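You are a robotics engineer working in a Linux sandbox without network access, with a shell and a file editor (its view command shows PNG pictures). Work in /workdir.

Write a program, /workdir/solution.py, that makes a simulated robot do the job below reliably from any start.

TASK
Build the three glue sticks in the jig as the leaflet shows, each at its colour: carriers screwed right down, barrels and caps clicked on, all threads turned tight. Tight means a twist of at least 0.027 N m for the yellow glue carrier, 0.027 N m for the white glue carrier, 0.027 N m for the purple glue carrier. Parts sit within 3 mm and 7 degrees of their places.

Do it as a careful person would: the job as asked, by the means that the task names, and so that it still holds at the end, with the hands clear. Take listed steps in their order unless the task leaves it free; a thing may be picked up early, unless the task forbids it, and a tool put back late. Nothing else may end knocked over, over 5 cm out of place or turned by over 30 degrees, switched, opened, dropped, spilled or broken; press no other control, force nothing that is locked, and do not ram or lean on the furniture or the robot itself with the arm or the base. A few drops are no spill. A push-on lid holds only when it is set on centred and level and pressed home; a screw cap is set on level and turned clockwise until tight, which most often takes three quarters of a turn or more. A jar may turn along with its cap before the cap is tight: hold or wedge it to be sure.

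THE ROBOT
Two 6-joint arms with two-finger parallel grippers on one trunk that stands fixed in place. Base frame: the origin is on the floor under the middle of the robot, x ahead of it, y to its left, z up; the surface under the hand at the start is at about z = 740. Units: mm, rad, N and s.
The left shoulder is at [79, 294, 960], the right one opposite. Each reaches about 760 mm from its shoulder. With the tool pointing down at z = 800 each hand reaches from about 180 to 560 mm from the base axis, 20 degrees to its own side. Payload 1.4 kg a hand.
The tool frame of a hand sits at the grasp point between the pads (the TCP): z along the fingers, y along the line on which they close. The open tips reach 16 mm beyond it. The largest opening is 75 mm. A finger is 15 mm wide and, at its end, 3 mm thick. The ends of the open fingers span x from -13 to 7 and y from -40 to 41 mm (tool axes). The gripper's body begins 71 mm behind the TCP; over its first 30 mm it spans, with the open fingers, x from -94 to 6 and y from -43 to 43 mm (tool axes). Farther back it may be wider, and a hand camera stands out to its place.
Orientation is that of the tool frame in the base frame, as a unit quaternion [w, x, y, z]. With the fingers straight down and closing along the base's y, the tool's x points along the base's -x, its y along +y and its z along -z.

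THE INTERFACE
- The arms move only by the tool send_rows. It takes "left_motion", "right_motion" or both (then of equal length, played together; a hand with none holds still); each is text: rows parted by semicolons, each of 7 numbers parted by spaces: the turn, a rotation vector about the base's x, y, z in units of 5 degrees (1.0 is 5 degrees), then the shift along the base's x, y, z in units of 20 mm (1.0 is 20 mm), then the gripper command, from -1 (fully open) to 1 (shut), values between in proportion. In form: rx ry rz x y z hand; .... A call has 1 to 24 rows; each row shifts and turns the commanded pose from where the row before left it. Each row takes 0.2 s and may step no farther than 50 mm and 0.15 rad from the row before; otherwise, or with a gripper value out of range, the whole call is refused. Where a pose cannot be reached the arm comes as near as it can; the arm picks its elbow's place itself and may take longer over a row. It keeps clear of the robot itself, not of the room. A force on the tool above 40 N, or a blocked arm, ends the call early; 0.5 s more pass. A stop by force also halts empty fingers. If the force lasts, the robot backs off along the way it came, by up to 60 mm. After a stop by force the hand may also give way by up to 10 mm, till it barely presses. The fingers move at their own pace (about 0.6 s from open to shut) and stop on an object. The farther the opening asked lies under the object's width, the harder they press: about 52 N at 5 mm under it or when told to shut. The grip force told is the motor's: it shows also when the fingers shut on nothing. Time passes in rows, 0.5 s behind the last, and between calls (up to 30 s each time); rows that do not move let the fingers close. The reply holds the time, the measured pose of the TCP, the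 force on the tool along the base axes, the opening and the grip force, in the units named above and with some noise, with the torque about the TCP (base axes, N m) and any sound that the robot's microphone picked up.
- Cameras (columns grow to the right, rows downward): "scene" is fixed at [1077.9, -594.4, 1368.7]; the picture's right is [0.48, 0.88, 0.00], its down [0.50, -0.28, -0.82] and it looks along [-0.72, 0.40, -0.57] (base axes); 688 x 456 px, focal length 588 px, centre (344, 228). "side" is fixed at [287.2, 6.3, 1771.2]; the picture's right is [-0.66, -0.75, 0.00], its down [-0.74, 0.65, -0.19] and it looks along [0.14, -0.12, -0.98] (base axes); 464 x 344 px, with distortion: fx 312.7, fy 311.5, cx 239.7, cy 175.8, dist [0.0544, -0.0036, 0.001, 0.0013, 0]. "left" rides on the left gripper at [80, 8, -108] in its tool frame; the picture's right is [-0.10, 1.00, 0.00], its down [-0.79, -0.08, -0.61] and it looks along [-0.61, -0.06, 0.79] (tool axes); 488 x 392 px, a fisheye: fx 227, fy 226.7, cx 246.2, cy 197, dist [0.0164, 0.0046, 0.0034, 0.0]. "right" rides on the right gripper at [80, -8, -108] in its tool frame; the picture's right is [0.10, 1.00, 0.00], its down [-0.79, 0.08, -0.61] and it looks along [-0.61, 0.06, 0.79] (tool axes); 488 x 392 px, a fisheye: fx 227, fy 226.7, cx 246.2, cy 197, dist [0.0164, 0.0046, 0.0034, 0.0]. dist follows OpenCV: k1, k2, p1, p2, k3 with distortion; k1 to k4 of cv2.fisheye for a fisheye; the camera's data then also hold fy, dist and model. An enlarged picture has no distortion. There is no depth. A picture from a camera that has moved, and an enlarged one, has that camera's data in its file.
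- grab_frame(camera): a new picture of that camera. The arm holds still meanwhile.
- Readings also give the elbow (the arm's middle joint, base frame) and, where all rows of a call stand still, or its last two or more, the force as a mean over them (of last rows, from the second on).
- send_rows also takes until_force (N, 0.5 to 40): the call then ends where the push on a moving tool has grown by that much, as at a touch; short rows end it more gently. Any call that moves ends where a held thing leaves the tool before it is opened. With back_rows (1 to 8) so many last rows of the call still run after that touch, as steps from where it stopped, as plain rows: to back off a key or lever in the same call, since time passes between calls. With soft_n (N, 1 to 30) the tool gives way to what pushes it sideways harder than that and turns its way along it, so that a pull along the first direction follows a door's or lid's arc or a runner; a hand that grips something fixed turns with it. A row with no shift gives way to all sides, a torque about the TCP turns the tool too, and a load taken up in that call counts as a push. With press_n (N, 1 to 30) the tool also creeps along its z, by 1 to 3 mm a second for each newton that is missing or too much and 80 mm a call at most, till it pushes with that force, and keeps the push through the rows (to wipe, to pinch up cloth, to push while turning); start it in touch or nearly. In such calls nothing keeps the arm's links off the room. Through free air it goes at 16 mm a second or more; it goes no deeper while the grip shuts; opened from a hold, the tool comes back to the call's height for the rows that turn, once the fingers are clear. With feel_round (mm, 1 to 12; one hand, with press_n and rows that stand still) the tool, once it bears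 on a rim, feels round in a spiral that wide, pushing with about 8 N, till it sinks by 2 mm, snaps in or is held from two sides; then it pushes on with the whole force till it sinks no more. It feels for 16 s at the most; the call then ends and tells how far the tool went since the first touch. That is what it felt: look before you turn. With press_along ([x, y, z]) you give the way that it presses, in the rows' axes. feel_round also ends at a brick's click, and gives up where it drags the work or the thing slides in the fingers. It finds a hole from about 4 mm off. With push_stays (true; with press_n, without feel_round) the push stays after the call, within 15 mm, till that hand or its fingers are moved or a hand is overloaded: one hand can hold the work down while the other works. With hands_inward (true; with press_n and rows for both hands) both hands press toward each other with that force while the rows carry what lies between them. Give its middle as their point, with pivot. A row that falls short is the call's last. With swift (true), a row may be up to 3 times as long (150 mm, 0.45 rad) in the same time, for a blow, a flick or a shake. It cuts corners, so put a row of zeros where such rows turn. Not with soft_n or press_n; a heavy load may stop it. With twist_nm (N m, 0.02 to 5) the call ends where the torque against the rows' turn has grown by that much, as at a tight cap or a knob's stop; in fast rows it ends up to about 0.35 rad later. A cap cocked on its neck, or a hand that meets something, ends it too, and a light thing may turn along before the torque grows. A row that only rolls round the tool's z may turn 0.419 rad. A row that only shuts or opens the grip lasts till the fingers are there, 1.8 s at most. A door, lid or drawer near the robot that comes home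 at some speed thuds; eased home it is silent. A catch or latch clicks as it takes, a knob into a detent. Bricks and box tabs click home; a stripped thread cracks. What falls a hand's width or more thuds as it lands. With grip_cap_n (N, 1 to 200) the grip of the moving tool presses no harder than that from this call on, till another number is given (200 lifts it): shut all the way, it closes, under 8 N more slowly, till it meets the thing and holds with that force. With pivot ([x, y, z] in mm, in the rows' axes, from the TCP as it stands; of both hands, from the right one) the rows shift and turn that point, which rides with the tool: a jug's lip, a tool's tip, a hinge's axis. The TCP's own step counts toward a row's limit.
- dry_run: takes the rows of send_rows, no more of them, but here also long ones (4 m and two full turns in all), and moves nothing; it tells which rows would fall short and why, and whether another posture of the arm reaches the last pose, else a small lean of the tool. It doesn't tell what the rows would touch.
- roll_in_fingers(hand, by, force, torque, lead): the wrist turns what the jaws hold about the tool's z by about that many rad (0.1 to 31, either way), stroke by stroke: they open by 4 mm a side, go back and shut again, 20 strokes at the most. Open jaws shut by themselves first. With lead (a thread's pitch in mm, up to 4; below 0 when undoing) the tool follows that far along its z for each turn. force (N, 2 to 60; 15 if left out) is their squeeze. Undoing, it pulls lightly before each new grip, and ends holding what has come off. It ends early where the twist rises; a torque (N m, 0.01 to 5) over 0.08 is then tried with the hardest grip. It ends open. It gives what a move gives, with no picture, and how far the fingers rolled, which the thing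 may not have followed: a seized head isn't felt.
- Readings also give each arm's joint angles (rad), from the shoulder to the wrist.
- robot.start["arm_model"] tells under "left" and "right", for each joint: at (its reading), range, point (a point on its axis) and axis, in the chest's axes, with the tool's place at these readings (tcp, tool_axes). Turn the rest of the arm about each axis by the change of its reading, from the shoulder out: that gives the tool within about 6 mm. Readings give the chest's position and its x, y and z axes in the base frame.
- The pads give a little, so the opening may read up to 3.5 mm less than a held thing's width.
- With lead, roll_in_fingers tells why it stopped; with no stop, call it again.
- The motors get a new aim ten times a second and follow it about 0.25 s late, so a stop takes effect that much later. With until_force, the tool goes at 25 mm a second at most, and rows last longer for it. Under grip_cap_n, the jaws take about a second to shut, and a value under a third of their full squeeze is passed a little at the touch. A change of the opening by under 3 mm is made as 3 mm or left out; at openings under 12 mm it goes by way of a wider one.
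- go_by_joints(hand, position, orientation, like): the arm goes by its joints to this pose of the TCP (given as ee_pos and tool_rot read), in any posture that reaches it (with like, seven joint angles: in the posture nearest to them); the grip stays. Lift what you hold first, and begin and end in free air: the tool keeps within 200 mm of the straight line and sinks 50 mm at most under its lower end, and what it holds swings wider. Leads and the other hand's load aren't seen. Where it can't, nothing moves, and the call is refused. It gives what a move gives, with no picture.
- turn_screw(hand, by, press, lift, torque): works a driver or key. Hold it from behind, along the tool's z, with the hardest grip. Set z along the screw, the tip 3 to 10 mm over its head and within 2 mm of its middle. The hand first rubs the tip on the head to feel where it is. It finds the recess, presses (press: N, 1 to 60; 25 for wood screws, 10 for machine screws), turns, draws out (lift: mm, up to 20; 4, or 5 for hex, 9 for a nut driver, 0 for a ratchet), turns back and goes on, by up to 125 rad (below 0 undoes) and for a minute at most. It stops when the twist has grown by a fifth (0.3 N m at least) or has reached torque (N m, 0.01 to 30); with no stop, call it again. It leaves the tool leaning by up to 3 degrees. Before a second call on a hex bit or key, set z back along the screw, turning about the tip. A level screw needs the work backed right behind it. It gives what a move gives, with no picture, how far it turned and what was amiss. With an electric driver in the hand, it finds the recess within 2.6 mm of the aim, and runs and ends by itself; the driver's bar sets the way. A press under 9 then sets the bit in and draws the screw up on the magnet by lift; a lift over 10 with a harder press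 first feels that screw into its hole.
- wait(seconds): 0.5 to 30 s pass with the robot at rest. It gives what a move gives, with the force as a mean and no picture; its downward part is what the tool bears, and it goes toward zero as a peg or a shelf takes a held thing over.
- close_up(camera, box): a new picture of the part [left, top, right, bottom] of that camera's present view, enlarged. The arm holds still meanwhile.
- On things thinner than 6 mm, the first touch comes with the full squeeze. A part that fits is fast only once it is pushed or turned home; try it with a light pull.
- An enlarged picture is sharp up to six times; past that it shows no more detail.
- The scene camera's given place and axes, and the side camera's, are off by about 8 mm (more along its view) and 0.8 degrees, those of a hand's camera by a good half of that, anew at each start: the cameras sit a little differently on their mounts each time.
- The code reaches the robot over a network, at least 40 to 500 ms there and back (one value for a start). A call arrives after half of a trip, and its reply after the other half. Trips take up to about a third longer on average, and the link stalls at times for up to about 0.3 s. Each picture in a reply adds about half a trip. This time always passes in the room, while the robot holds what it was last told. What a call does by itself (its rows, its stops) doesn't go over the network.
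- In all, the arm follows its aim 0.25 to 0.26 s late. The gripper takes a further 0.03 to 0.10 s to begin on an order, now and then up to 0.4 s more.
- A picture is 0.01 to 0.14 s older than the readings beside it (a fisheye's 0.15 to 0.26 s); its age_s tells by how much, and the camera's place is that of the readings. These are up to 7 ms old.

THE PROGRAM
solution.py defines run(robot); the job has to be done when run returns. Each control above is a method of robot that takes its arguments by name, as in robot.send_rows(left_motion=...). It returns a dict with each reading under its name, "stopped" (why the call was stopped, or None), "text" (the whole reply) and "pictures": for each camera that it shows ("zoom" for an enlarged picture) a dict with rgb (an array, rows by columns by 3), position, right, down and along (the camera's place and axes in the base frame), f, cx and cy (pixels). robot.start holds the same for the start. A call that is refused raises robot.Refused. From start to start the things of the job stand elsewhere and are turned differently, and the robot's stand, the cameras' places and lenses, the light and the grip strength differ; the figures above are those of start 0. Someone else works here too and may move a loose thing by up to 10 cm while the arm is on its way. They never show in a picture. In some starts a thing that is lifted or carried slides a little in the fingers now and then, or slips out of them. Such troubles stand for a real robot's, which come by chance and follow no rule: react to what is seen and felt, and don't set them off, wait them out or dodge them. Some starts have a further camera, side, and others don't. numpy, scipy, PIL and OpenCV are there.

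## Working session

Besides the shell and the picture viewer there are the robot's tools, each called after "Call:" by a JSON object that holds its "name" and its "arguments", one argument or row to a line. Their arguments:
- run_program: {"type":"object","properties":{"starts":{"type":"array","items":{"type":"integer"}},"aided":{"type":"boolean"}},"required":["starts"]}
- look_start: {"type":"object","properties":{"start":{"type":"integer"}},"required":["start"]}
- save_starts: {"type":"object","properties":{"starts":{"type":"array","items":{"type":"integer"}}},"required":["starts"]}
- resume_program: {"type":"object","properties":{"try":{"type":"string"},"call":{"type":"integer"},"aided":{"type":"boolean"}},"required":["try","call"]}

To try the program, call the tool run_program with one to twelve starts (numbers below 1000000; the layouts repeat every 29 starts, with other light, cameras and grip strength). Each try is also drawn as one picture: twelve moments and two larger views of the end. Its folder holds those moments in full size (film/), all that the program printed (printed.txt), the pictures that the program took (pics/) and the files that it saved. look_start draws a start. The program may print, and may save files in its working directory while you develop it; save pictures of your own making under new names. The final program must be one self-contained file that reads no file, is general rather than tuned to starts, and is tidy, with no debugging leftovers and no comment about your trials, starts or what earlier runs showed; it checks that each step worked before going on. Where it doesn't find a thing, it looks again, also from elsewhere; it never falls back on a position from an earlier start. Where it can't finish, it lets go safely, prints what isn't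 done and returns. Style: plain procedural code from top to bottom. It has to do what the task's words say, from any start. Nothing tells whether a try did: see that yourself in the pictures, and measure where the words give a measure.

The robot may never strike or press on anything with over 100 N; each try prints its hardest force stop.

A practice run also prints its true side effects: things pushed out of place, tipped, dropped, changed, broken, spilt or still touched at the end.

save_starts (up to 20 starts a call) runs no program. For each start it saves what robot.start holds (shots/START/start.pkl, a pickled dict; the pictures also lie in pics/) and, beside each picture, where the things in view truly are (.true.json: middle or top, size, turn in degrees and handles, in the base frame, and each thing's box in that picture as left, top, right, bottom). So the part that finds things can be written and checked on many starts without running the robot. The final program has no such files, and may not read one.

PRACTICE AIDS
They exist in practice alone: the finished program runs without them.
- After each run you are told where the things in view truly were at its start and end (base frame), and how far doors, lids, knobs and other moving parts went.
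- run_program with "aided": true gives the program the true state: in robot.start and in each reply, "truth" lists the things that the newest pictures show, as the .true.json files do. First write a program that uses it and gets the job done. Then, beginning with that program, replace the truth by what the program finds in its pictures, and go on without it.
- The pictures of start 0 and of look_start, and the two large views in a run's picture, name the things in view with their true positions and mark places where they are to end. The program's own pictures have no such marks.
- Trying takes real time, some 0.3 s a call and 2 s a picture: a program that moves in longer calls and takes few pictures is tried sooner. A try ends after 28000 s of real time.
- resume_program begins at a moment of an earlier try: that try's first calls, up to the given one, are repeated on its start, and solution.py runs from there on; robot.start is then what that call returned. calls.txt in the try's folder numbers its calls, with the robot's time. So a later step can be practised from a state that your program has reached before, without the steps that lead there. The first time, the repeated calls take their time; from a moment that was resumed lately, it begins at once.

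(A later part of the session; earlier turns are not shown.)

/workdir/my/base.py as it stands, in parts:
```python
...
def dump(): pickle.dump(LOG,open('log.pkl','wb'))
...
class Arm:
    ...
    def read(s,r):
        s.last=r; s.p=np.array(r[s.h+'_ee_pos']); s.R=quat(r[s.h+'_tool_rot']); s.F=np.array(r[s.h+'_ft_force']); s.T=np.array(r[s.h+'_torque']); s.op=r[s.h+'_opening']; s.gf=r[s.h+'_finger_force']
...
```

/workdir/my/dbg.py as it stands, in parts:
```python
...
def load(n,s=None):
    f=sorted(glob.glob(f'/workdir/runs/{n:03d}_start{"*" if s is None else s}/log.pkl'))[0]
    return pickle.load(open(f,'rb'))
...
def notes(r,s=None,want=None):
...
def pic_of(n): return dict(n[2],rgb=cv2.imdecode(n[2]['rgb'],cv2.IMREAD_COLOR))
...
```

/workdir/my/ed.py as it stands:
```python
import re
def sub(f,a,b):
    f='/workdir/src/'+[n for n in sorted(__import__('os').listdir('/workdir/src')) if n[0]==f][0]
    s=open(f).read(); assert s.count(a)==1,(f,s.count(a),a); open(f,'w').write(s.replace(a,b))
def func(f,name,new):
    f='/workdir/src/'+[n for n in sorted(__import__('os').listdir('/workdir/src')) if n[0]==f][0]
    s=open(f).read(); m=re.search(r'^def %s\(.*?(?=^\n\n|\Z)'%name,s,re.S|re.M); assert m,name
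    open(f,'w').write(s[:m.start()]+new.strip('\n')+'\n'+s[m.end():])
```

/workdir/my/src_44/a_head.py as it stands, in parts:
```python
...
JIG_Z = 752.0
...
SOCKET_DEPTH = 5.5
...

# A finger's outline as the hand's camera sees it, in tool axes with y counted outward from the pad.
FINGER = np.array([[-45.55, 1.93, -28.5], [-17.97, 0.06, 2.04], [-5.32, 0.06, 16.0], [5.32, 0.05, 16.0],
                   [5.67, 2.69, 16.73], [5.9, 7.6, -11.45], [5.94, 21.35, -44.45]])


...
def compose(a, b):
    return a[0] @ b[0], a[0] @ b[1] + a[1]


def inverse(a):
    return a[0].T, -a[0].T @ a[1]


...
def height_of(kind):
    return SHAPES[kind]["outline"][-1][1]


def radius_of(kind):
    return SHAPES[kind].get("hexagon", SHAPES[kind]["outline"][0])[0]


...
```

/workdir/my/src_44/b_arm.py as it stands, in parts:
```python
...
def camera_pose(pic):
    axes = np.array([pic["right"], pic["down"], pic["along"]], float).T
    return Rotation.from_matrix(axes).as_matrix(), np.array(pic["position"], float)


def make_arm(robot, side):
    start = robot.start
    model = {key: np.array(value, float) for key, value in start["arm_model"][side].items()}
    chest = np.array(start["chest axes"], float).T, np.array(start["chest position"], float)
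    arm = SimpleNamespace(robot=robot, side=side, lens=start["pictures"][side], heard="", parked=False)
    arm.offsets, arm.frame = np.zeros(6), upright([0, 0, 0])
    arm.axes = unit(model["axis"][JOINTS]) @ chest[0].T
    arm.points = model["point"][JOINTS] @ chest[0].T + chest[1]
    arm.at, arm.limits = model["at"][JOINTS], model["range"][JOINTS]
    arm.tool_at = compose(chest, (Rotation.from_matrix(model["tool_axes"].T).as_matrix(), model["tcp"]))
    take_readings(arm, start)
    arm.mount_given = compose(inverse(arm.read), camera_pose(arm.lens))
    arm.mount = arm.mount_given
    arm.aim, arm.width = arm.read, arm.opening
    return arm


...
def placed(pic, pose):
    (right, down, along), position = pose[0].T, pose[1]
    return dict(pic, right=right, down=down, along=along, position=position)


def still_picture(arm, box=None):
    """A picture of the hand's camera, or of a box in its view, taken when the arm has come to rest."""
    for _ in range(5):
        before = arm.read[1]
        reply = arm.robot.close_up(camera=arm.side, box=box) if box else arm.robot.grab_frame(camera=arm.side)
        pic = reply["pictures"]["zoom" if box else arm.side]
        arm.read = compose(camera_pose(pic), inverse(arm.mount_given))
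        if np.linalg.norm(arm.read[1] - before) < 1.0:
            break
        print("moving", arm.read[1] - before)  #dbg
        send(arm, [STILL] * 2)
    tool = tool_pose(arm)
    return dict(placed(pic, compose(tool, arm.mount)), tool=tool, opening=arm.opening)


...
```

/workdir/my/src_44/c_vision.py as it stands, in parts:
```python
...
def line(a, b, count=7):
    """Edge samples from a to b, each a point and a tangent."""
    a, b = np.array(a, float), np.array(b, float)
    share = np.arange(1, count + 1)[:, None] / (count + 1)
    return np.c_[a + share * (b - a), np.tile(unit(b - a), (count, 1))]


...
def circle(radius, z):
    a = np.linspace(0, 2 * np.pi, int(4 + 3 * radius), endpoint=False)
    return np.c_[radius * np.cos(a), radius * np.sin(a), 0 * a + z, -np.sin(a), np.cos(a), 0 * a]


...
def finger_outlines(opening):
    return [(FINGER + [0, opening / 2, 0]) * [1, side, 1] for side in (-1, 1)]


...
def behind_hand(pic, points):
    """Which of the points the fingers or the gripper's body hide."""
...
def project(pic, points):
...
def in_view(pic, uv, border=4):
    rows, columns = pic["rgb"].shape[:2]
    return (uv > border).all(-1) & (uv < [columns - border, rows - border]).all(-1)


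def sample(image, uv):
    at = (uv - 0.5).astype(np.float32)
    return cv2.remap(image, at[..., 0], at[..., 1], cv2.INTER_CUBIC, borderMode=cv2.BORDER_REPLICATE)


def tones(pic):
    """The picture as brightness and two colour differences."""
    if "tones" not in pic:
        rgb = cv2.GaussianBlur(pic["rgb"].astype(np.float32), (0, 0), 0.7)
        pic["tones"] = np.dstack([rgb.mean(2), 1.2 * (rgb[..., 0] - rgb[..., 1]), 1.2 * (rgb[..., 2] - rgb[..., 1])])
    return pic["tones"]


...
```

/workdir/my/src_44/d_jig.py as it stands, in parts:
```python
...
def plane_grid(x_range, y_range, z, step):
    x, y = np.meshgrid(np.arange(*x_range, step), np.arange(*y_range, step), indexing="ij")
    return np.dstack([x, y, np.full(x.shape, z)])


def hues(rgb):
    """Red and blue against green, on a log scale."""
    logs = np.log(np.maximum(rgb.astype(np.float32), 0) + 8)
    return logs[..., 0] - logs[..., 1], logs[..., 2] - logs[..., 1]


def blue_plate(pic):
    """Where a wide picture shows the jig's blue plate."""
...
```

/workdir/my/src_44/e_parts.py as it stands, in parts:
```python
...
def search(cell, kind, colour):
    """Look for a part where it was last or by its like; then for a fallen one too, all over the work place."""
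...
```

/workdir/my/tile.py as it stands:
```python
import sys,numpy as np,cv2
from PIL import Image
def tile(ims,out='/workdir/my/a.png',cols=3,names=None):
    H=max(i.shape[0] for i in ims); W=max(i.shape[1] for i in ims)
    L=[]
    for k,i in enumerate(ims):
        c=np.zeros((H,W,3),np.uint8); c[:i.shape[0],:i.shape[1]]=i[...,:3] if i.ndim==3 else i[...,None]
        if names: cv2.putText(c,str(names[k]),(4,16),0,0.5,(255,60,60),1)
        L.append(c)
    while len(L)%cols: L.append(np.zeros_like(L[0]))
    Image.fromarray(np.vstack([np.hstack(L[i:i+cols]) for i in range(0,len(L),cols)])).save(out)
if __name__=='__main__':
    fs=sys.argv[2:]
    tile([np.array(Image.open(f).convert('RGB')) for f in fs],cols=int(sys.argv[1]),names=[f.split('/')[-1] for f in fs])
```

View /workdir/my/a.png

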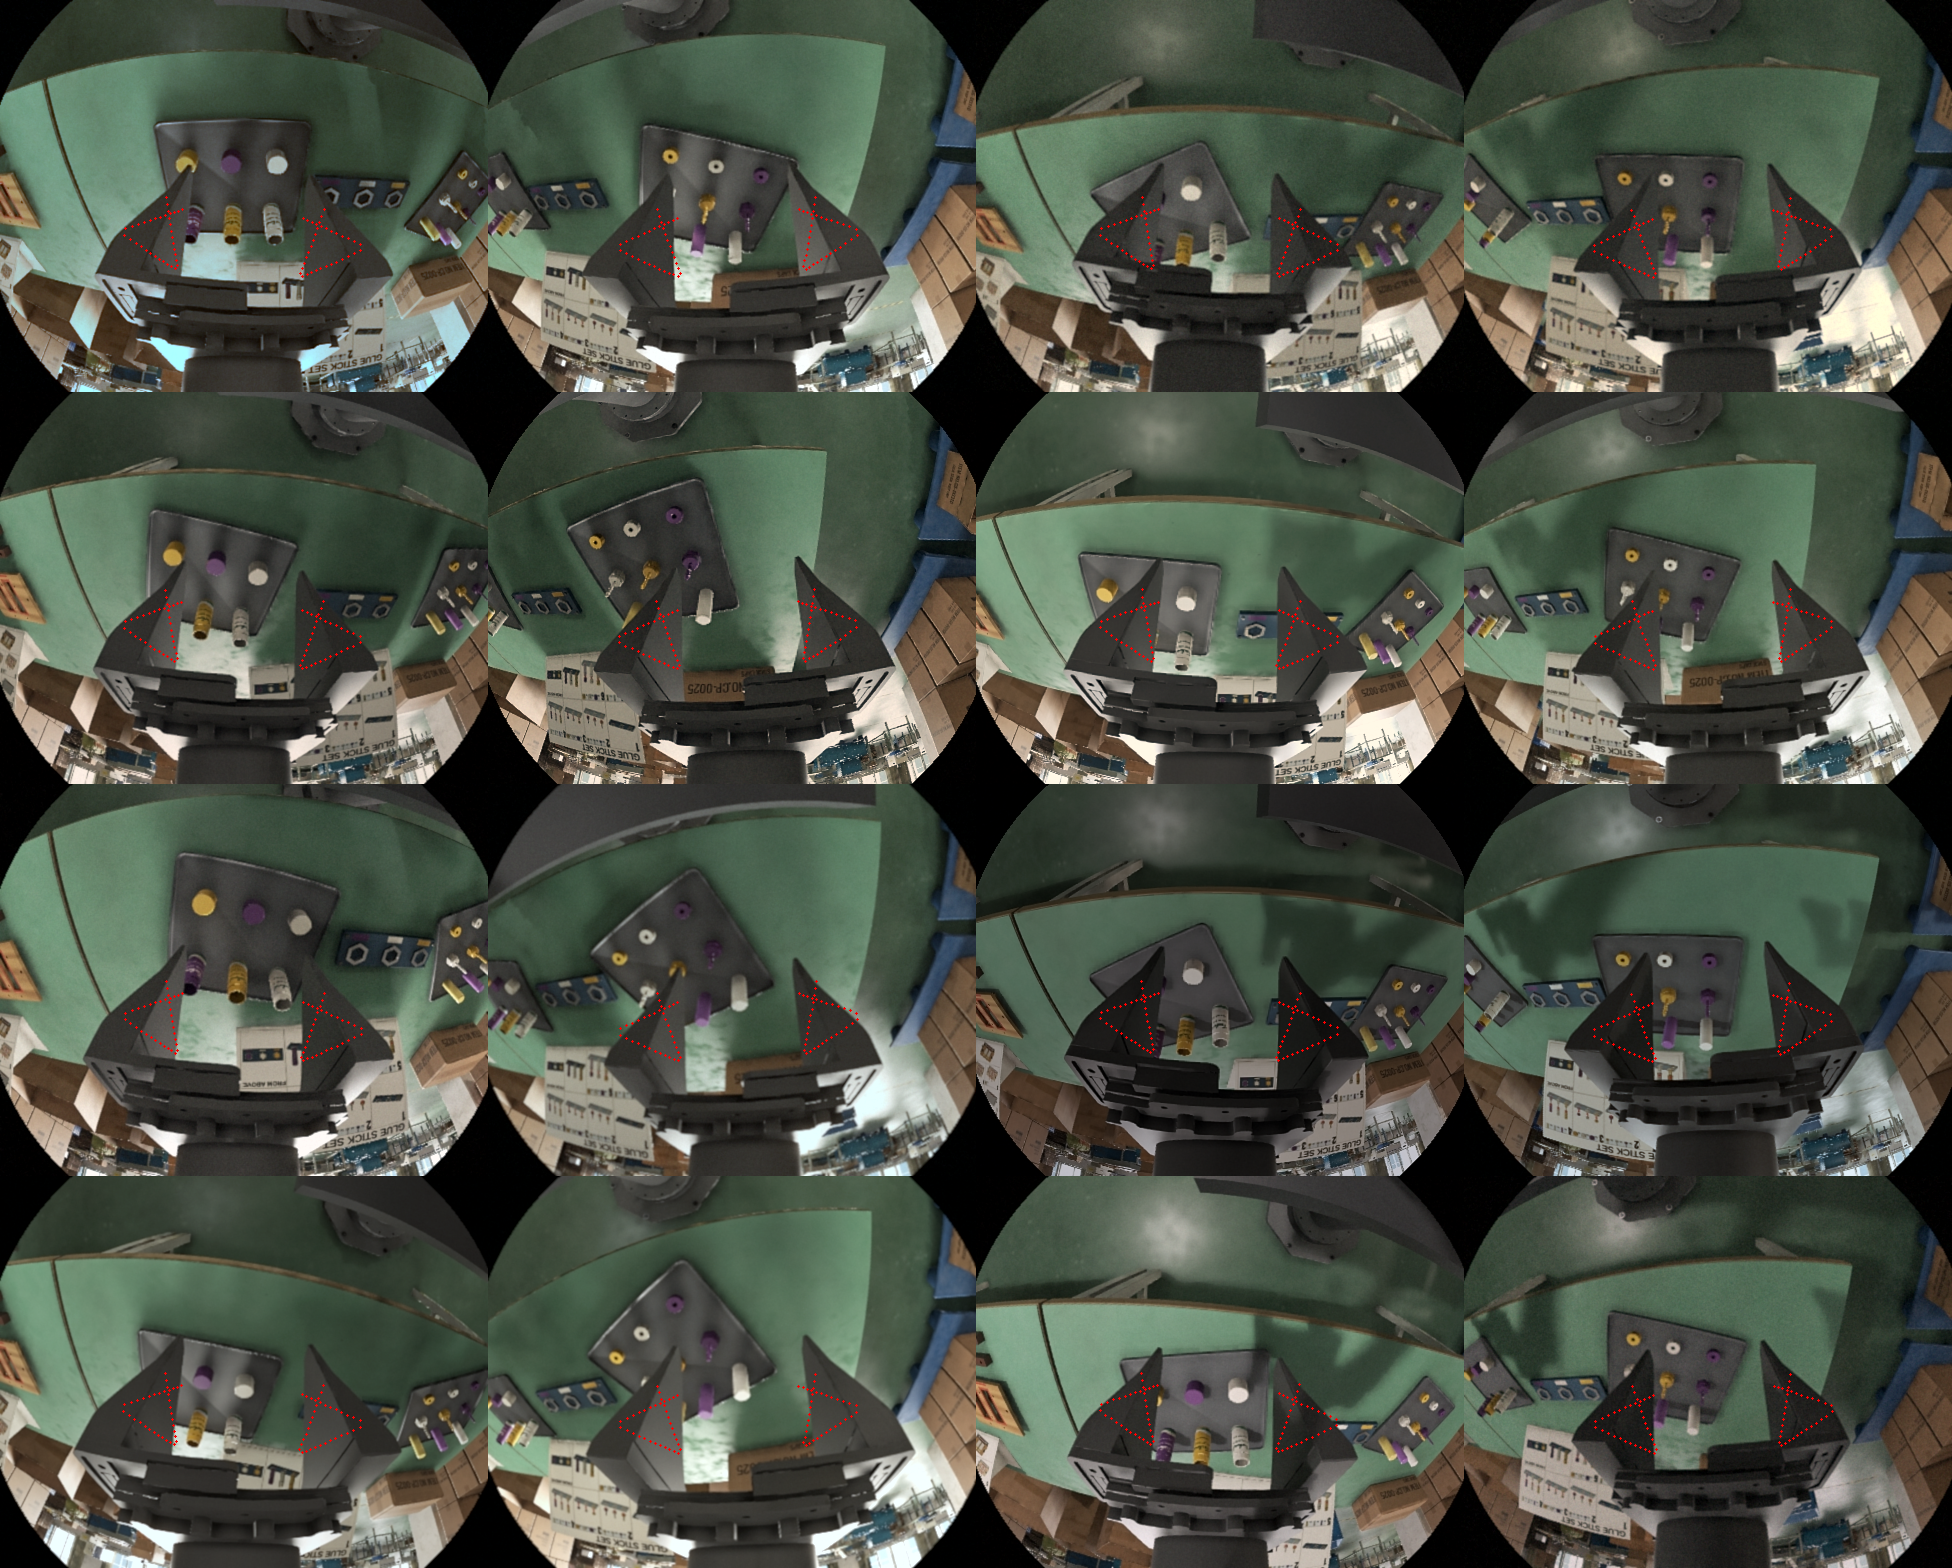

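```bash
cd /workdir/my && cat > cast4.py <<'E'
from dbg import *
ims=[cv2.imread('/workdir/runs/045_start216/pics/%s.png'%n)[:,:,::-1] for n in('000_right','007_right','010_right','014_right','017_right','008_zoom','011_zoom','015_zoom','018_zoom')]
px=np.vstack([cv2.GaussianBlur(i,(0,0),1).reshape(-1,3) for i in ims]).astype(float)
# neutral: B/G close to the fingers'
for g0 in range(20,250,15):
    m=(px[:,1]>=g0)&(px[:,1]<g0+6)
    q=px[m]
    h,xe,ye=np.histogram2d(q[:,0]/q[:,1],q[:,2]/q[:,1],bins=[np.arange(1.0,2.2,0.02),np.arange(0.62,1.05,0.02)])
    h=cv2.GaussianBlur(h,(0,0),1)
    i,j=np.unravel_index(h.argmax(),h.shape); print(g0+3,len(q),'R %.0f (%.2f) B %.0f (%.2f)'%((xe[i]+.01)*(g0+3),xe[i]+.01,(ye[j]+.01)*(g0+3),ye[j]+.01))
E
python3 cast4.py
```

```text
23 21548 R 45 (1.95) B 14 (0.63)
38 93957 R 67 (1.77) B 24 (0.63)
53 181962 R 91 (1.71) B 36 (0.67)
68 176496 R 114 (1.67) B 47 (0.69)
83 45783 R 142 (1.71) B 52 (0.63)
98 25173 R 168 (1.71) B 62 (0.63)
113 35324 R 191 (1.69) B 71 (0.63)
128 66741 R 214 (1.67) B 86 (0.67)
143 56363 R 236 (1.65) B 96 (0.67)
158 21444 R 213 (1.35) B 100 (0.63)
173 7635 R 254 (1.47) B 123 (0.71)
188 5967 R 254 (1.35) B 137 (0.73)
203 4599 R 254 (1.25) B 152 (0.75)
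218 2987 R 255 (1.17) B 168 (0.77)
233 2189 R 254 (1.09) B 179 (0.77)
248 1005 R 255 (1.03) B 191 (0.77)
```

```bash
cd /workdir/my && cat ../shots/0/pics/000_scene.true.json | python3 -c "
import json,sys
for t in json.load(sys.stdin)['things']: print(t['name'],t['centre'],t['size'])" | tail -6; cat > cast5.py <<'E'
from dbg import *
import json
class R: pass
def plate2(pic):
    grid = plane_grid((280, 720), (-560, 220), JIG_Z, 4.0)
    uv = project(pic, grid)
    red, blue = hues(sample(pic["rgb"], uv))
    shown=in_view(pic,uv)
    bluish = np.clip(blue - red - np.median((blue - red)[shown]) - 0.1, 0, 0.2) * shown
    score = sum(weight * cv2.blur(bluish, size, borderType=cv2.BORDER_CONSTANT)
                for weight, size in ((1, (56, 17)), (-1, (66, 33))))
    at=np.unravel_index(score.argmax(), score.shape)
    far=np.linalg.norm(grid-grid[at],axis=2)>110
    return grid[at],score.max(),score[far].max()
res=[]
for d in sorted(glob.glob('/workdir/shots/*'),key=lambda d:int(d.split('/')[-1])):
    st=pickle.load(open(d+'/start.pkl','rb')); sc=st['pictures']['scene']
    a=blue_plate(sc); row=[]
    for g in ([1,1,1],[1.5,.9,.6],[.6,.95,1.5],[.8,1.3,.8],[1.2,.75,1.2]):
        b,s,s2=plate2(dict(sc,rgb=np.clip(sc['rgb']*np.array(g),0,255).astype(np.uint8)))
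        row+=[np.linalg.norm(a-b),s,s2/s]
    res.append(row)
    if max(row[::3])>14: print(d,a,np.array(row))
res=np.array(res); print(res.max(0),res.min(0),np.median(res,0),sep='\n')
E
python3 cast5.py
```

```text
white stick barrel [516.0, -479.0, 786.0] [31.0, 31.0, 84.0]
white sample cap [404.0, -453.0, 758.0] [33.0, 33.0, 29.0]
purple glue carrier [429.0, 177.0, 750.0] [25.0, 25.0, 12.0]
purple stick barrel [483.0, -625.0, 786.0] [31.0, 31.0, 84.0]
purple sample cap [388.0, -526.0, 758.0] [33.0, 33.0, 29.0]
kitting tray [476.0, 78.0, 745.0] [260.0, 250.0, 11.0]
/workdir/shots/1 [ 508. -104.  752.] [ 4.    0.06  0.48 20.    0.06  0.42  0.    0.06  0.51  4.    0.06  0.48  4.    0.06  0.48]
/workdir/shots/5 [ 404. -156.  752.] [  4.     0.02   0.62  36.22   0.02   0.55 213.35   0.01   0.93   5.66   0.01   0.6    5.66   0.02   0.62]
/workdir/shots/13 [ 452. -204.  752.] [ 5.66  0.02  0.74 21.54  0.03  0.62  4.    0.01  0.86  5.66  0.02  0.74 16.49  0.02  0.74]
/workdir/shots/14 [580. -68. 752.] [  8.94   0.02   0.71 269.9    0.04   0.9   16.49   0.02   0.69   8.94   0.02   0.71   8.94   0.03   0.71]
/workdir/shots/18 [ 532. -208.  752.] [16.    0.01  0.8  40.    0.02  0.91 68.47  0.01  0.98 16.    0.01  0.82 16.    0.01  0.8 ]
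/workdir/shots/22 [ 516. -184.  752.] [24.33  0.02  0.69  4.    0.02  0.62 32.25  0.02  0.69 24.33  0.02  0.69 24.33  0.02  0.69]
/workdir/shots/31 [428. -96. 752.] [ 0.    0.04  0.66  4.    0.06  0.58 32.    0.04  0.33  0.    0.04  0.67  0.    0.05  0.64]
/workdir/shots/33 [ 380. -164.  752.] [ 4.    0.02  0.89 80.1   0.02  0.41  4.    0.01  0.94  4.    0.02  0.88  4.    0.02  0.89]
/workdir/shots/34 [ 444. -144.  752.] [12.65  0.04  0.59 12.65  0.05  0.56 16.49  0.02  0.53 12.65  0.03  0.6  12.65  0.04  0.6 ]
/workdir/shots/36 [ 556. -188.  752.] [ 0.    0.02  0.59  4.    0.02  0.57 52.    0.01  0.5   0.    0.02  0.58 20.    0.02  0.53]
/workdir/shots/38 [472. -84. 752.] [ 0.    0.04  0.64  4.    0.05  0.5  40.    0.03  0.36  0.    0.04  0.65  0.    0.04  0.63]
/workdir/shots/39 [ 512. -328.  752.] [  4.     0.05   0.63 328.02   0.07   0.68   4.     0.05   0.65   4.     0.05   0.63   4.     0.05   0.63]
/workdir/shots/5000 [408. -64. 752.] [ 40.2    0.01   0.97 220.91   0.02   0.92 472.9    0.01   0.75  28.28   0.01   0.97  40.2    0.01   0.96]
/workdir/shots/5005 [ 496. -280.  752.] [44.    0.02  0.64 28.    0.02  0.8  44.    0.02  0.74 44.    0.02  0.65 44.    0.02  0.64]
/workdir/shots/5015 [ 508. -148.  752.] [ 5.66  0.03  0.67  5.66  0.04  0.63 44.18  0.02  0.32  5.66  0.03  0.68  5.66  0.03  0.66]
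/workdir/shots/5019 [ 404. -112.  752.] [ 8.94  0.04  0.59 32.25  0.05  0.59 32.25  0.03  0.7   8.94  0.04  0.59  8.94  0.04  0.59]
/workdir/shots/5022 [412.  -8. 752.] [104.31   0.01   1.    14.42   0.01   0.81 517.29   0.01   0.44 104.31   0.01   1.    88.36   0.01   1.  ]
/workdir/shots/5024 [ 568. -164.  752.] [24.33  0.04  0.54 20.    0.04  0.95 24.33  0.04  0.52 24.33  0.04  0.55 24.33  0.04  0.55]
/workdir/shots/5026 [ 468. -112.  752.] [ 5.66  0.04  0.62  4.    0.06  0.49 40.2   0.03  0.43  5.66  0.04  0.63  5.66  0.04  0.61]
/workdir/shots/5030 [ 472. -148.  752.] [ 5.66  0.    1.   58.24  0.03  0.88  8.94  0.    1.    5.66  0.    1.    5.66  0.    1.  ]
/workdir/shots/5032 [ 544. -156.  752.] [24.33  0.03  0.57  5.66  0.04  0.54 28.    0.03  0.58 28.28  0.03  0.57 28.28  0.03  0.57]
/workdir/shots/5035 [ 520. -140.  752.] [ 0.    0.02  0.64 24.    0.03  0.51  0.    0.01  0.65  0.    0.01  0.65  0.    0.02  0.64]
/workdir/shots/5038 [ 476. -100.  752.] [184.39   0.01   0.89  44.18   0.03   0.71 412.31   0.01   0.87 184.39   0.01   0.89 184.39   0.01   0.9 ]
/workdir/shots/5039 [ 496. -212.  752.] [76.    0.02  0.57  4.    0.03  0.96  5.66  0.02  0.97  5.66  0.02  0.97  4.    0.02  0.97]
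/workdir/shots/5042 [ 512. -188.  752.] [  0.     0.03   0.59 135.35   0.04   0.89   4.     0.03   0.55   0.     0.03   0.59   0.     0.02   0.59]
/workdir/shots/5044 [ 516. -260.  752.] [ 24.33   0.02   0.7  144.55   0.03   0.65   0.     0.02   0.91   4.     0.02   0.93  12.65   0.02   0.77]
/workdir/shots/5047 [520. -48. 752.] [  8.94   0.01   0.36 108.3    0.02   0.98   8.     0.01   0.38   8.94   0.01   0.36   8.94   0.01   0.34]
/workdir/shots/5050 [ 404. -192.  752.] [100.08   0.02   1.   174.26   0.03   0.79  92.     0.01   1.    96.08   0.02   1.   100.08   0.02   1.  ]
/workdir/shots/5052 [532. -80. 752.] [ 12.     0.01   0.98 231.48   0.02   0.59  29.12   0.     0.99  12.65   0.01   0.99  12.     0.01   0.99]
/workdir/shots/5055 [ 452. -284.  752.] [  4.     0.01   0.99 128.06   0.02   0.83 284.11   0.01   0.93   4.     0.01   0.99   4.     0.02   1.  ]
/workdir/shots/5056 [ 512. -284.  752.] [ 4.    0.03  0.97  4.    0.03  0.9  40.2   0.03  0.4   4.    0.03  0.97  4.    0.03  0.97]
/workdir/shots/5058 [400. -88. 752.] [ 36.22   0.01   1.   282.08   0.06   0.42 456.81   0.01   0.51  24.33   0.01   1.    40.2    0.01   1.  ]
[184.39   0.07   1.   328.02   0.07   0.98 517.29   0.06   1.   184.39   0.07   1.   184.39   0.07   1.  ]
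[0.   0.   0.36 0.   0.01 0.41 0.   0.   0.32 0.   0.   0.36 0.   0.   0.34]
[4.   0.04 0.58 5.66 0.06 0.53 4.   0.03 0.62 4.   0.04 0.59 4.   0.05 0.58]
```

```bash
cd /workdir/my && cat > cast6.py <<'E'
from dbg import *
import json
def plate3(pic):
    grid = plane_grid((280, 720), (-640, 300), JIG_Z + SOCKET_DEPTH, 2.0)
    uv = project(pic, grid)
    light = np.log(sample(tones(pic)[..., 0], uv).clip(0) + 8)
    radius = np.linalg.norm(plane_grid((-32, 33), (-32, 33), 0.0, 2.0), axis=2)
    hole, rim, round_it = (cv2.filter2D(light, -1, zone / zone.sum()) for zone in
                           (radius < 11, abs(radius - 18) < 3, abs(radius - 28) < 3))
    rings = np.minimum(rim - hole, rim - round_it) * in_view(pic, uv)
    rings = cv2.dilate(rings, np.ones((3, 3)))
    score = np.max([np.min([np.roll(rings, (k * skew, k * 40), (0, 1)) for k in (-1, 0, 1)], axis=0)
                    for skew in range(-8, 9, 2)], axis=0)
    at=np.unravel_index(score.argmax(), score.shape)
    far=np.linalg.norm(grid-grid[at],axis=2)>30
    return grid[at],score.max(),score[far].max()
if __name__=='__main__':
  res=[]
  for d in sorted(glob.glob('/workdir/shots/*'),key=lambda d:int(d.split('/')[-1])):
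    st=pickle.load(open(d+'/start.pkl','rb')); sc=st['pictures']['scene']
    a=blue_plate(sc); row=[]
    t=time.time()
    for g in ([1,1,1],[1.5,.9,.6],[.6,.95,1.5]):
        b,s,s2=plate3(dict(sc,rgb=np.clip(sc['rgb']*np.array(g),0,255).astype(np.uint8)))
        row+=[np.linalg.norm((a-b)[:2]),s,s2/s]
    res.append(row)
    if max(row[::3])>24 or max(row[2::3])>0.5: print(d,a,b,np.array(row),time.time()-t)
  res=np.array(res); print(res.max(0),res.min(0),np.median(res,0),sep='\n')
E
python3 cast6.py
```

```text
/workdir/shots/5 [ 404. -156.  752.] [ 420.  -148.   757.5] [17.89  0.17  0.71 17.89  0.17  0.64 17.89  0.18  0.67] 0.1418287754058838
/workdir/shots/13 [ 452. -204.  752.] [ 430.  -236.   757.5] [48.7   0.12  0.93 48.7   0.13  0.82 38.83  0.11  0.93] 0.12385988235473633
/workdir/shots/14 [580. -68. 752.] [ 574.  -346.   757.5] [324.22   0.07   0.99  52.61   0.08   0.97 278.06   0.07   0.95] 0.12294220924377441
/workdir/shots/17 [ 484. -212.  752.] [ 490.  -208.   757.5] [7.21 0.14 0.7  7.21 0.16 0.63 7.21 0.11 0.76] 0.1257491111755371
/workdir/shots/18 [ 532. -208.  752.] [ 638.  -378.   757.5] [201.41   0.14   0.94  14.42   0.14   0.86 200.34   0.13   0.98] 0.12746834754943848
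/workdir/shots/22 [ 516. -184.  752.] [ 520.  -158.   757.5] [26.31  0.18  0.67 28.28  0.18  0.67 26.31  0.17  0.67] 0.13594484329223633
/workdir/shots/23 [ 512. -152.  752.] [ 512.  -160.   757.5] [8.   0.27 0.64 8.   0.31 0.48 8.   0.28 0.52] 0.1236872673034668
/workdir/shots/30 [ 496. -120.  752.] [ 496.  -118.   757.5] [2.   0.47 0.62 2.   0.51 0.61 2.   0.44 0.62] 0.1365041732788086
/workdir/shots/33 [ 380. -164.  752.] [426.  212.  757.5] [322.01   0.09   1.   367.13   0.1    0.95 378.8    0.1    0.99] 0.13072896003723145
/workdir/shots/34 [ 444. -144.  752.] [ 460.  -116.   757.5] [32.25  0.53  0.26 32.25  0.54  0.25 32.25  0.53  0.25] 0.12352180480957031
/workdir/shots/5000 [408. -64. 752.] [ 470.  -524.   757.5] [464.16   0.19   0.62 464.16   0.18   0.7  464.16   0.19   0.59] 0.13647055625915527
/workdir/shots/5002 [576. -60. 752.] [ 550.  -198.   757.5] [321.25   0.08   0.97 185.08   0.08   1.   140.43   0.08   0.98] 0.12672138214111328
/workdir/shots/5003 [ 564. -144.  752.] [ 602.  -446.   757.5] [306.12   0.11   0.89 304.38   0.1    0.9  304.38   0.11   0.89] 0.1317894458770752
/workdir/shots/5005 [ 496. -280.  752.] [ 536.  -126.   757.5] [159.11   0.1    0.71 157.18   0.09   0.88 159.11   0.1    0.79] 0.13278412818908691
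/workdir/shots/5006 [ 524. -160.  752.] [ 524.  -162.   757.5] [2.   0.47 0.57 2.   0.5  0.48 2.   0.45 0.52] 0.12833690643310547
/workdir/shots/5014 [ 464. -264.  752.] [ 472.  -342.   757.5] [76.24  0.15  0.75 76.24  0.15  0.74 78.41  0.15  0.71] 0.12934350967407227
/workdir/shots/5019 [ 404. -112.  752.] [ 416.  -102.   757.5] [15.62  0.34  0.52 15.62  0.36  0.44 15.62  0.33  0.52] 0.13177013397216797
/workdir/shots/5020 [ 508. -320.  752.] [ 518.  -318.   757.5] [10.2   0.19  0.86 20.    0.2   0.97 10.2   0.18  0.75] 0.13425946235656738
/workdir/shots/5022 [412.  -8. 752.] [ 470.  -424.   757.5] [420.02   0.11   0.93 630.     0.11   0.96 420.02   0.12   0.87] 0.13256096839904785
/workdir/shots/5024 [ 568. -164.  752.] [ 572.  -198.   757.5] [34.23  0.76  0.18 34.23  0.77  0.18 34.23  0.74  0.18] 0.1366889476776123
/workdir/shots/5027 [ 516. -316.  752.] [ 512.  -312.   757.5] [5.66 0.48 0.75 5.66 0.5  0.68 5.66 0.48 0.72] 0.13677692413330078
/workdir/shots/5030 [ 472. -148.  752.] [ 538.  -312.   757.5] [176.78   0.22   0.77 176.78   0.2    0.68 176.78   0.21   0.72] 0.138458251953125
/workdir/shots/5031 [ 564. -104.  752.] [ 558.  -114.   757.5] [11.66  0.1   0.84 13.42  0.09  0.91 11.66  0.08  0.99] 0.1392219066619873
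/workdir/shots/5032 [ 544. -156.  752.] [560.  106.  757.5] [262.49   0.1    0.82 262.49   0.1    0.83 262.49   0.09   0.88] 0.1379084587097168
/workdir/shots/5038 [ 476. -100.  752.] [482.   92.  757.5] [190.09   0.08   0.98 188.04   0.09   0.94 192.09   0.08   0.99] 0.14081954956054688
/workdir/shots/5039 [ 496. -212.  752.] [ 548.  -574.   757.5] [365.72   0.11   0.71 365.72   0.12   0.91 365.72   0.12   0.6 ] 0.1286907196044922
/workdir/shots/5044 [ 516. -260.  752.] [452.   50.  757.5] [316.54   0.09   0.98 349.54   0.09   1.   316.54   0.1    0.95] 0.13544106483459473
/workdir/shots/5047 [520. -48. 752.] [ 584.  -282.   757.5] [242.59   0.11   0.96 242.59   0.11   0.92 242.59   0.12   0.95] 0.13536596298217773
/workdir/shots/5050 [ 404. -192.  752.] [ 412.  -168.   757.5] [25.3   0.15  0.68 25.3   0.15  0.69 25.3   0.15  0.68] 0.14930415153503418
/workdir/shots/5052 [532. -80. 752.] [ 426.  -328.   757.5] [269.7    0.09   0.89 269.7    0.09   0.91 269.7    0.08   0.97] 0.13236141204833984
/workdir/shots/5053 [ 572. -192.  752.] [516.   70.  757.5] [264.44   0.1    0.67 264.44   0.11   0.55 267.92   0.11   0.64] 0.12581491470336914
/workdir/shots/5055 [ 452. -284.  752.] [656.  -90.  757.5] [281.52   0.13   0.98 246.01   0.13   0.85 281.52   0.14   0.87] 0.12996649742126465
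/workdir/shots/5056 [ 512. -284.  752.] [ 448.  -116.   757.5] [ 36.22   0.1    0.98  36.22   0.1    0.96 179.78   0.1    0.99] 0.13043212890625
/workdir/shots/5057 [564. -84. 752.] [ 590.  -306.   757.5] [221.53   0.19   0.76 221.53   0.18   0.76 223.52   0.19   0.77] 0.13659453392028809
/workdir/shots/5058 [400. -88. 752.] [712.   -8.  757.5] [322.09   0.12   0.82 322.09   0.11   0.87 322.09   0.11   0.9 ] 0.12565326690673828
[464.16   0.84   1.   630.     0.87   1.   464.16   0.82   0.99]
[0.   0.07 0.14 0.   0.08 0.13 0.   0.07 0.13]
[8.25 0.53 0.26 8.25 0.55 0.25 8.25 0.5  0.26]
```

```bash
cd /workdir && cat > my/x.py <<'E'
from ed import *
sub('a','''# A finger's outline as''','''# A finger's shade of grey as red, green and blue, and its outline as''')
sub('a','''the hand's camera sees it, in tool axes with y counted outward from the pad.
FINGER =''','''the hand's camera sees it,
# in tool axes with y counted outward from the pad.
FINGER_GREY = np.array([1.03, 1.02, 0.95])
FINGER =''')
sub('b','''    arm.mount = arm.mount_given
''','''    arm.mount, arm.gains = arm.mount_given, white_balance(arm)
''')
sub('b','''def still_picture(arm, box=None):''','''def white_balance(arm):
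    """The gains on red, green and blue with which the hand's camera shows the fingers in their own grey."""
    points = np.vstack([line(outline[a], outline[b], 12)[:, :3]
                        for outline in finger_outlines(arm.opening) for a, b in ((0, 5), (0, 6), (1, 6))])
    rgb = sample(arm.lens["rgb"], project(arm.lens, points @ arm.read[0].T + arm.read[1])[None])[0] + 1.0
    return FINGER_GREY / np.median(rgb / rgb.mean(axis=1, keepdims=True), axis=0)


def balanced(rgb, gains):
    """A picture without its colour cast; a channel that is burnt out is taken to be no darker than the green."""
    even = rgb * gains
    return np.where(rgb > 240, np.maximum(even, even[..., 1:2]), even).clip(0, 255).round().astype(np.uint8)


def still_picture(arm, box=None):''')
sub('b','''    return dict(placed(pic, compose(tool, arm.mount)), tool=tool, opening=arm.opening)''',
'''    pic = dict(pic, rgb=balanced(pic["rgb"], arm.gains), tool=tool, opening=arm.opening)
    return placed(pic, compose(tool, arm.mount))''')
E
cd my && python3 x.py && cat > cast7.py <<'E'
from dbg import *
import re,collections
data=collections.defaultdict(list)
for d in sorted(glob.glob('/workdir/runs/039_*')+glob.glob('/workdir/runs/045_*')+glob.glob('/workdir/runs/042_*')):
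    cks=sorted(glob.glob(d+'/ck_*.pkl'),key=lambda f:pickle.load(open(f,'rb'))[0])
    if not cks: continue
    cell=pickle.load(open(cks[0],'rb'))[1]
    r,s=d.split('/')[-1].split('_start')
    N=notes(r,s)
    g={}
    for arm in (cell.right,cell.left):
        arm.read=compose(camera_pose(arm.lens),inverse(arm.mount_given)); arm.opening=75.0
        g[arm.side]=white_balance(arm)
    def add(tag,pic,kind,colour,pose,side):
        body = 17.0 if kind == "knob" else height_of(kind)
        points = np.vstack([circle(0.7 * radius_of(kind), share * body)[:, :3] for share in (0.35, 0.6, 0.85)])@pose[0].T+pose[1]
        uv=project(pic,points)
        if not in_view(pic,uv,20).all() or behind_hand(pic,points).any(): return
        raw=sample(pic['rgb'],uv[None])
        data[tag,kind,colour].append((d,raw[0],balanced(raw,g[side])[0]))
    for n in N[:18]:
        pic=pic_of(n)
        for (kind,colour),pose in cell.loose.items():
            if abs(pose[1]-n[3])[:2].max()<75: add('far',pic,kind,colour,pose,'right')
    txt=open(d+'/out.txt').read()
    colour=None
    for l in txt.split('\n'):
        m=re.search(r'== plan (\w+) (\w+) (\w+)',l)
        if m: colour,side=m.group(2),m.group(3)
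        m=re.search(r'#(\d+) gauge',l)
        if m and colour:
            n=N[int(m.group(1))]
            if n[4]>0.6: add('near',pic_of(n),n[1],colour,n[3],side)
    del N
pickle.dump(dict(data),open('cast7.pkl','wb'))
for k in sorted(data,key=lambda k:(k[2],k[1],k[0])):
    o=''
    for i in (1,2):
        h=np.array([np.median(hues(x[i]),axis=1) for x in data[k]])
        o+='  | red %5.2f %5.2f %5.2f blue %5.2f %5.2f %5.2f'%(*np.percentile(h[:,0],[1,50,99]),*np.percentile(h[:,1],[1,50,99]))
    print('%-5s %-8s %-7s %3d'%(*k,len(data[k])),o)
E
python3 cast7.py
```

```text
far   barrel   purple   36   | red  0.33  0.41  0.50 blue  0.26  0.36  0.43  | red  0.38  0.41  0.44 blue  0.30  0.38  0.41
near  barrel   purple   58   | red  0.30  0.40  0.46 blue  0.28  0.37  0.43  | red  0.36  0.40  0.42 blue  0.32  0.38  0.41
far   cap      purple   51   | red  0.26  0.33  0.42 blue  0.29  0.33  0.40  | red  0.30  0.35  0.39 blue  0.30  0.36  0.39
near  cap      purple   68   | red  0.11  0.22  0.40 blue  0.11  0.21  0.39  | red  0.12  0.22  0.39 blue  0.11  0.22  0.40
far   carrier  purple   37   | red  0.31  0.41  0.46 blue  0.31  0.40  0.46  | red  0.36  0.39  0.45 blue  0.36  0.41  0.47
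near  carrier  purple   96   | red  0.09  0.33  0.45 blue  0.07  0.33  0.45  | red  0.13  0.32  0.45 blue  0.10  0.33  0.46
far   core     purple   41   | red  0.31  0.38  0.43 blue  0.34  0.41  0.46  | red  0.36  0.38  0.41 blue  0.37  0.41  0.47
near  core     purple  106   | red  0.26  0.35  0.43 blue  0.33  0.40  0.44  | red  0.32  0.35  0.39 blue  0.37  0.40  0.45
far   knob     purple   56   | red  0.33  0.42  0.47 blue  0.31  0.42  0.48  | red  0.37  0.41  0.47 blue  0.37  0.43  0.49
near  knob     purple  114   | red  0.28  0.35  0.45 blue  0.28  0.35  0.45  | red  0.30  0.36  0.42 blue  0.30  0.36  0.44
far   barrel   white    46   | red -0.02  0.05  0.11 blue -0.18 -0.12 -0.07  | red  0.03  0.05  0.08 blue -0.13 -0.11 -0.08
near  barrel   white    56   | red  0.00  0.05  0.11 blue -0.18 -0.13 -0.07  | red  0.03  0.05  0.08 blue -0.13 -0.11 -0.08
far   cap      white    45   | red -0.03  0.03  0.07 blue -0.13 -0.09 -0.04  | red  0.01  0.03  0.07 blue -0.12 -0.07 -0.02
near  cap      white    78   | red -0.01  0.05  0.09 blue -0.18 -0.11 -0.04  | red  0.02  0.04  0.08 blue -0.14 -0.09 -0.05
far   carrier  white    46   | red -0.04  0.04  0.10 blue -0.17 -0.11 -0.05  | red  0.02  0.04  0.07 blue -0.12 -0.09 -0.04
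near  carrier  white    78   | red -0.03  0.04  0.11 blue -0.17 -0.11 -0.05  | red  0.02  0.05  0.08 blue -0.13 -0.10 -0.06
far   core     white    38   | red -0.03  0.04  0.11 blue -0.13 -0.08 -0.04  | red  0.03  0.04  0.07 blue -0.10 -0.07 -0.04
near  core     white   112   | red -0.01  0.04  0.11 blue -0.18 -0.11 -0.06  | red  0.02  0.04  0.06 blue -0.13 -0.11 -0.06
far   knob     white    54   | red -0.03  0.04  0.10 blue -0.17 -0.11 -0.06  | red  0.03  0.05  0.07 blue -0.13 -0.10 -0.05
near  knob     white    76   | red -0.04  0.05  0.12 blue -0.18 -0.12 -0.07  | red  0.03  0.05  0.08 blue -0.15 -0.11 -0.06
far   barrel   yellow   37   | red  0.18  0.26  0.31 blue -0.88 -0.82 -0.78  | red  0.24  0.26  0.29 blue -0.84 -0.81 -0.78
near  barrel   yellow   54   | red  0.17  0.25  0.32 blue -0.87 -0.81 -0.73  | red  0.22  0.25  0.28 blue -0.84 -0.80 -0.71
far   cap      yellow   47   | red  0.09  0.16  0.23 blue -0.79 -0.69 -0.55  | red  0.12  0.18  0.19 blue -0.75 -0.68 -0.54
near  cap      yellow   62   | red  0.14  0.24  0.28 blue -0.83 -0.70 -0.45  | red  0.15  0.23  0.26 blue -0.79 -0.67 -0.44
far   carrier  yellow   41   | red  0.14  0.22  0.33 blue -0.85 -0.80 -0.69  | red  0.16  0.22  0.27 blue -0.84 -0.79 -0.74
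near  carrier  yellow   64   | red  0.16  0.23  0.32 blue -0.85 -0.79 -0.53  | red  0.21  0.25  0.28 blue -0.85 -0.78 -0.49
far   core     yellow   54   | red  0.05  0.13  0.18 blue -0.63 -0.57 -0.51  | red  0.10  0.13  0.15 blue -0.58 -0.56 -0.52
near  core     yellow   82   | red  0.05  0.13  0.21 blue -0.63 -0.57 -0.50  | red  0.10  0.14  0.16 blue -0.58 -0.56 -0.51
far   knob     yellow   45   | red  0.18  0.26  0.31 blue -0.88 -0.84 -0.78  | red  0.21  0.26  0.28 blue -0.85 -0.82 -0.78
near  knob     yellow  104   | red  0.17  0.24  0.33 blue -0.86 -0.79 -0.69  | red  0.22  0.26  0.29 blue -0.85 -0.78 -0.71
```

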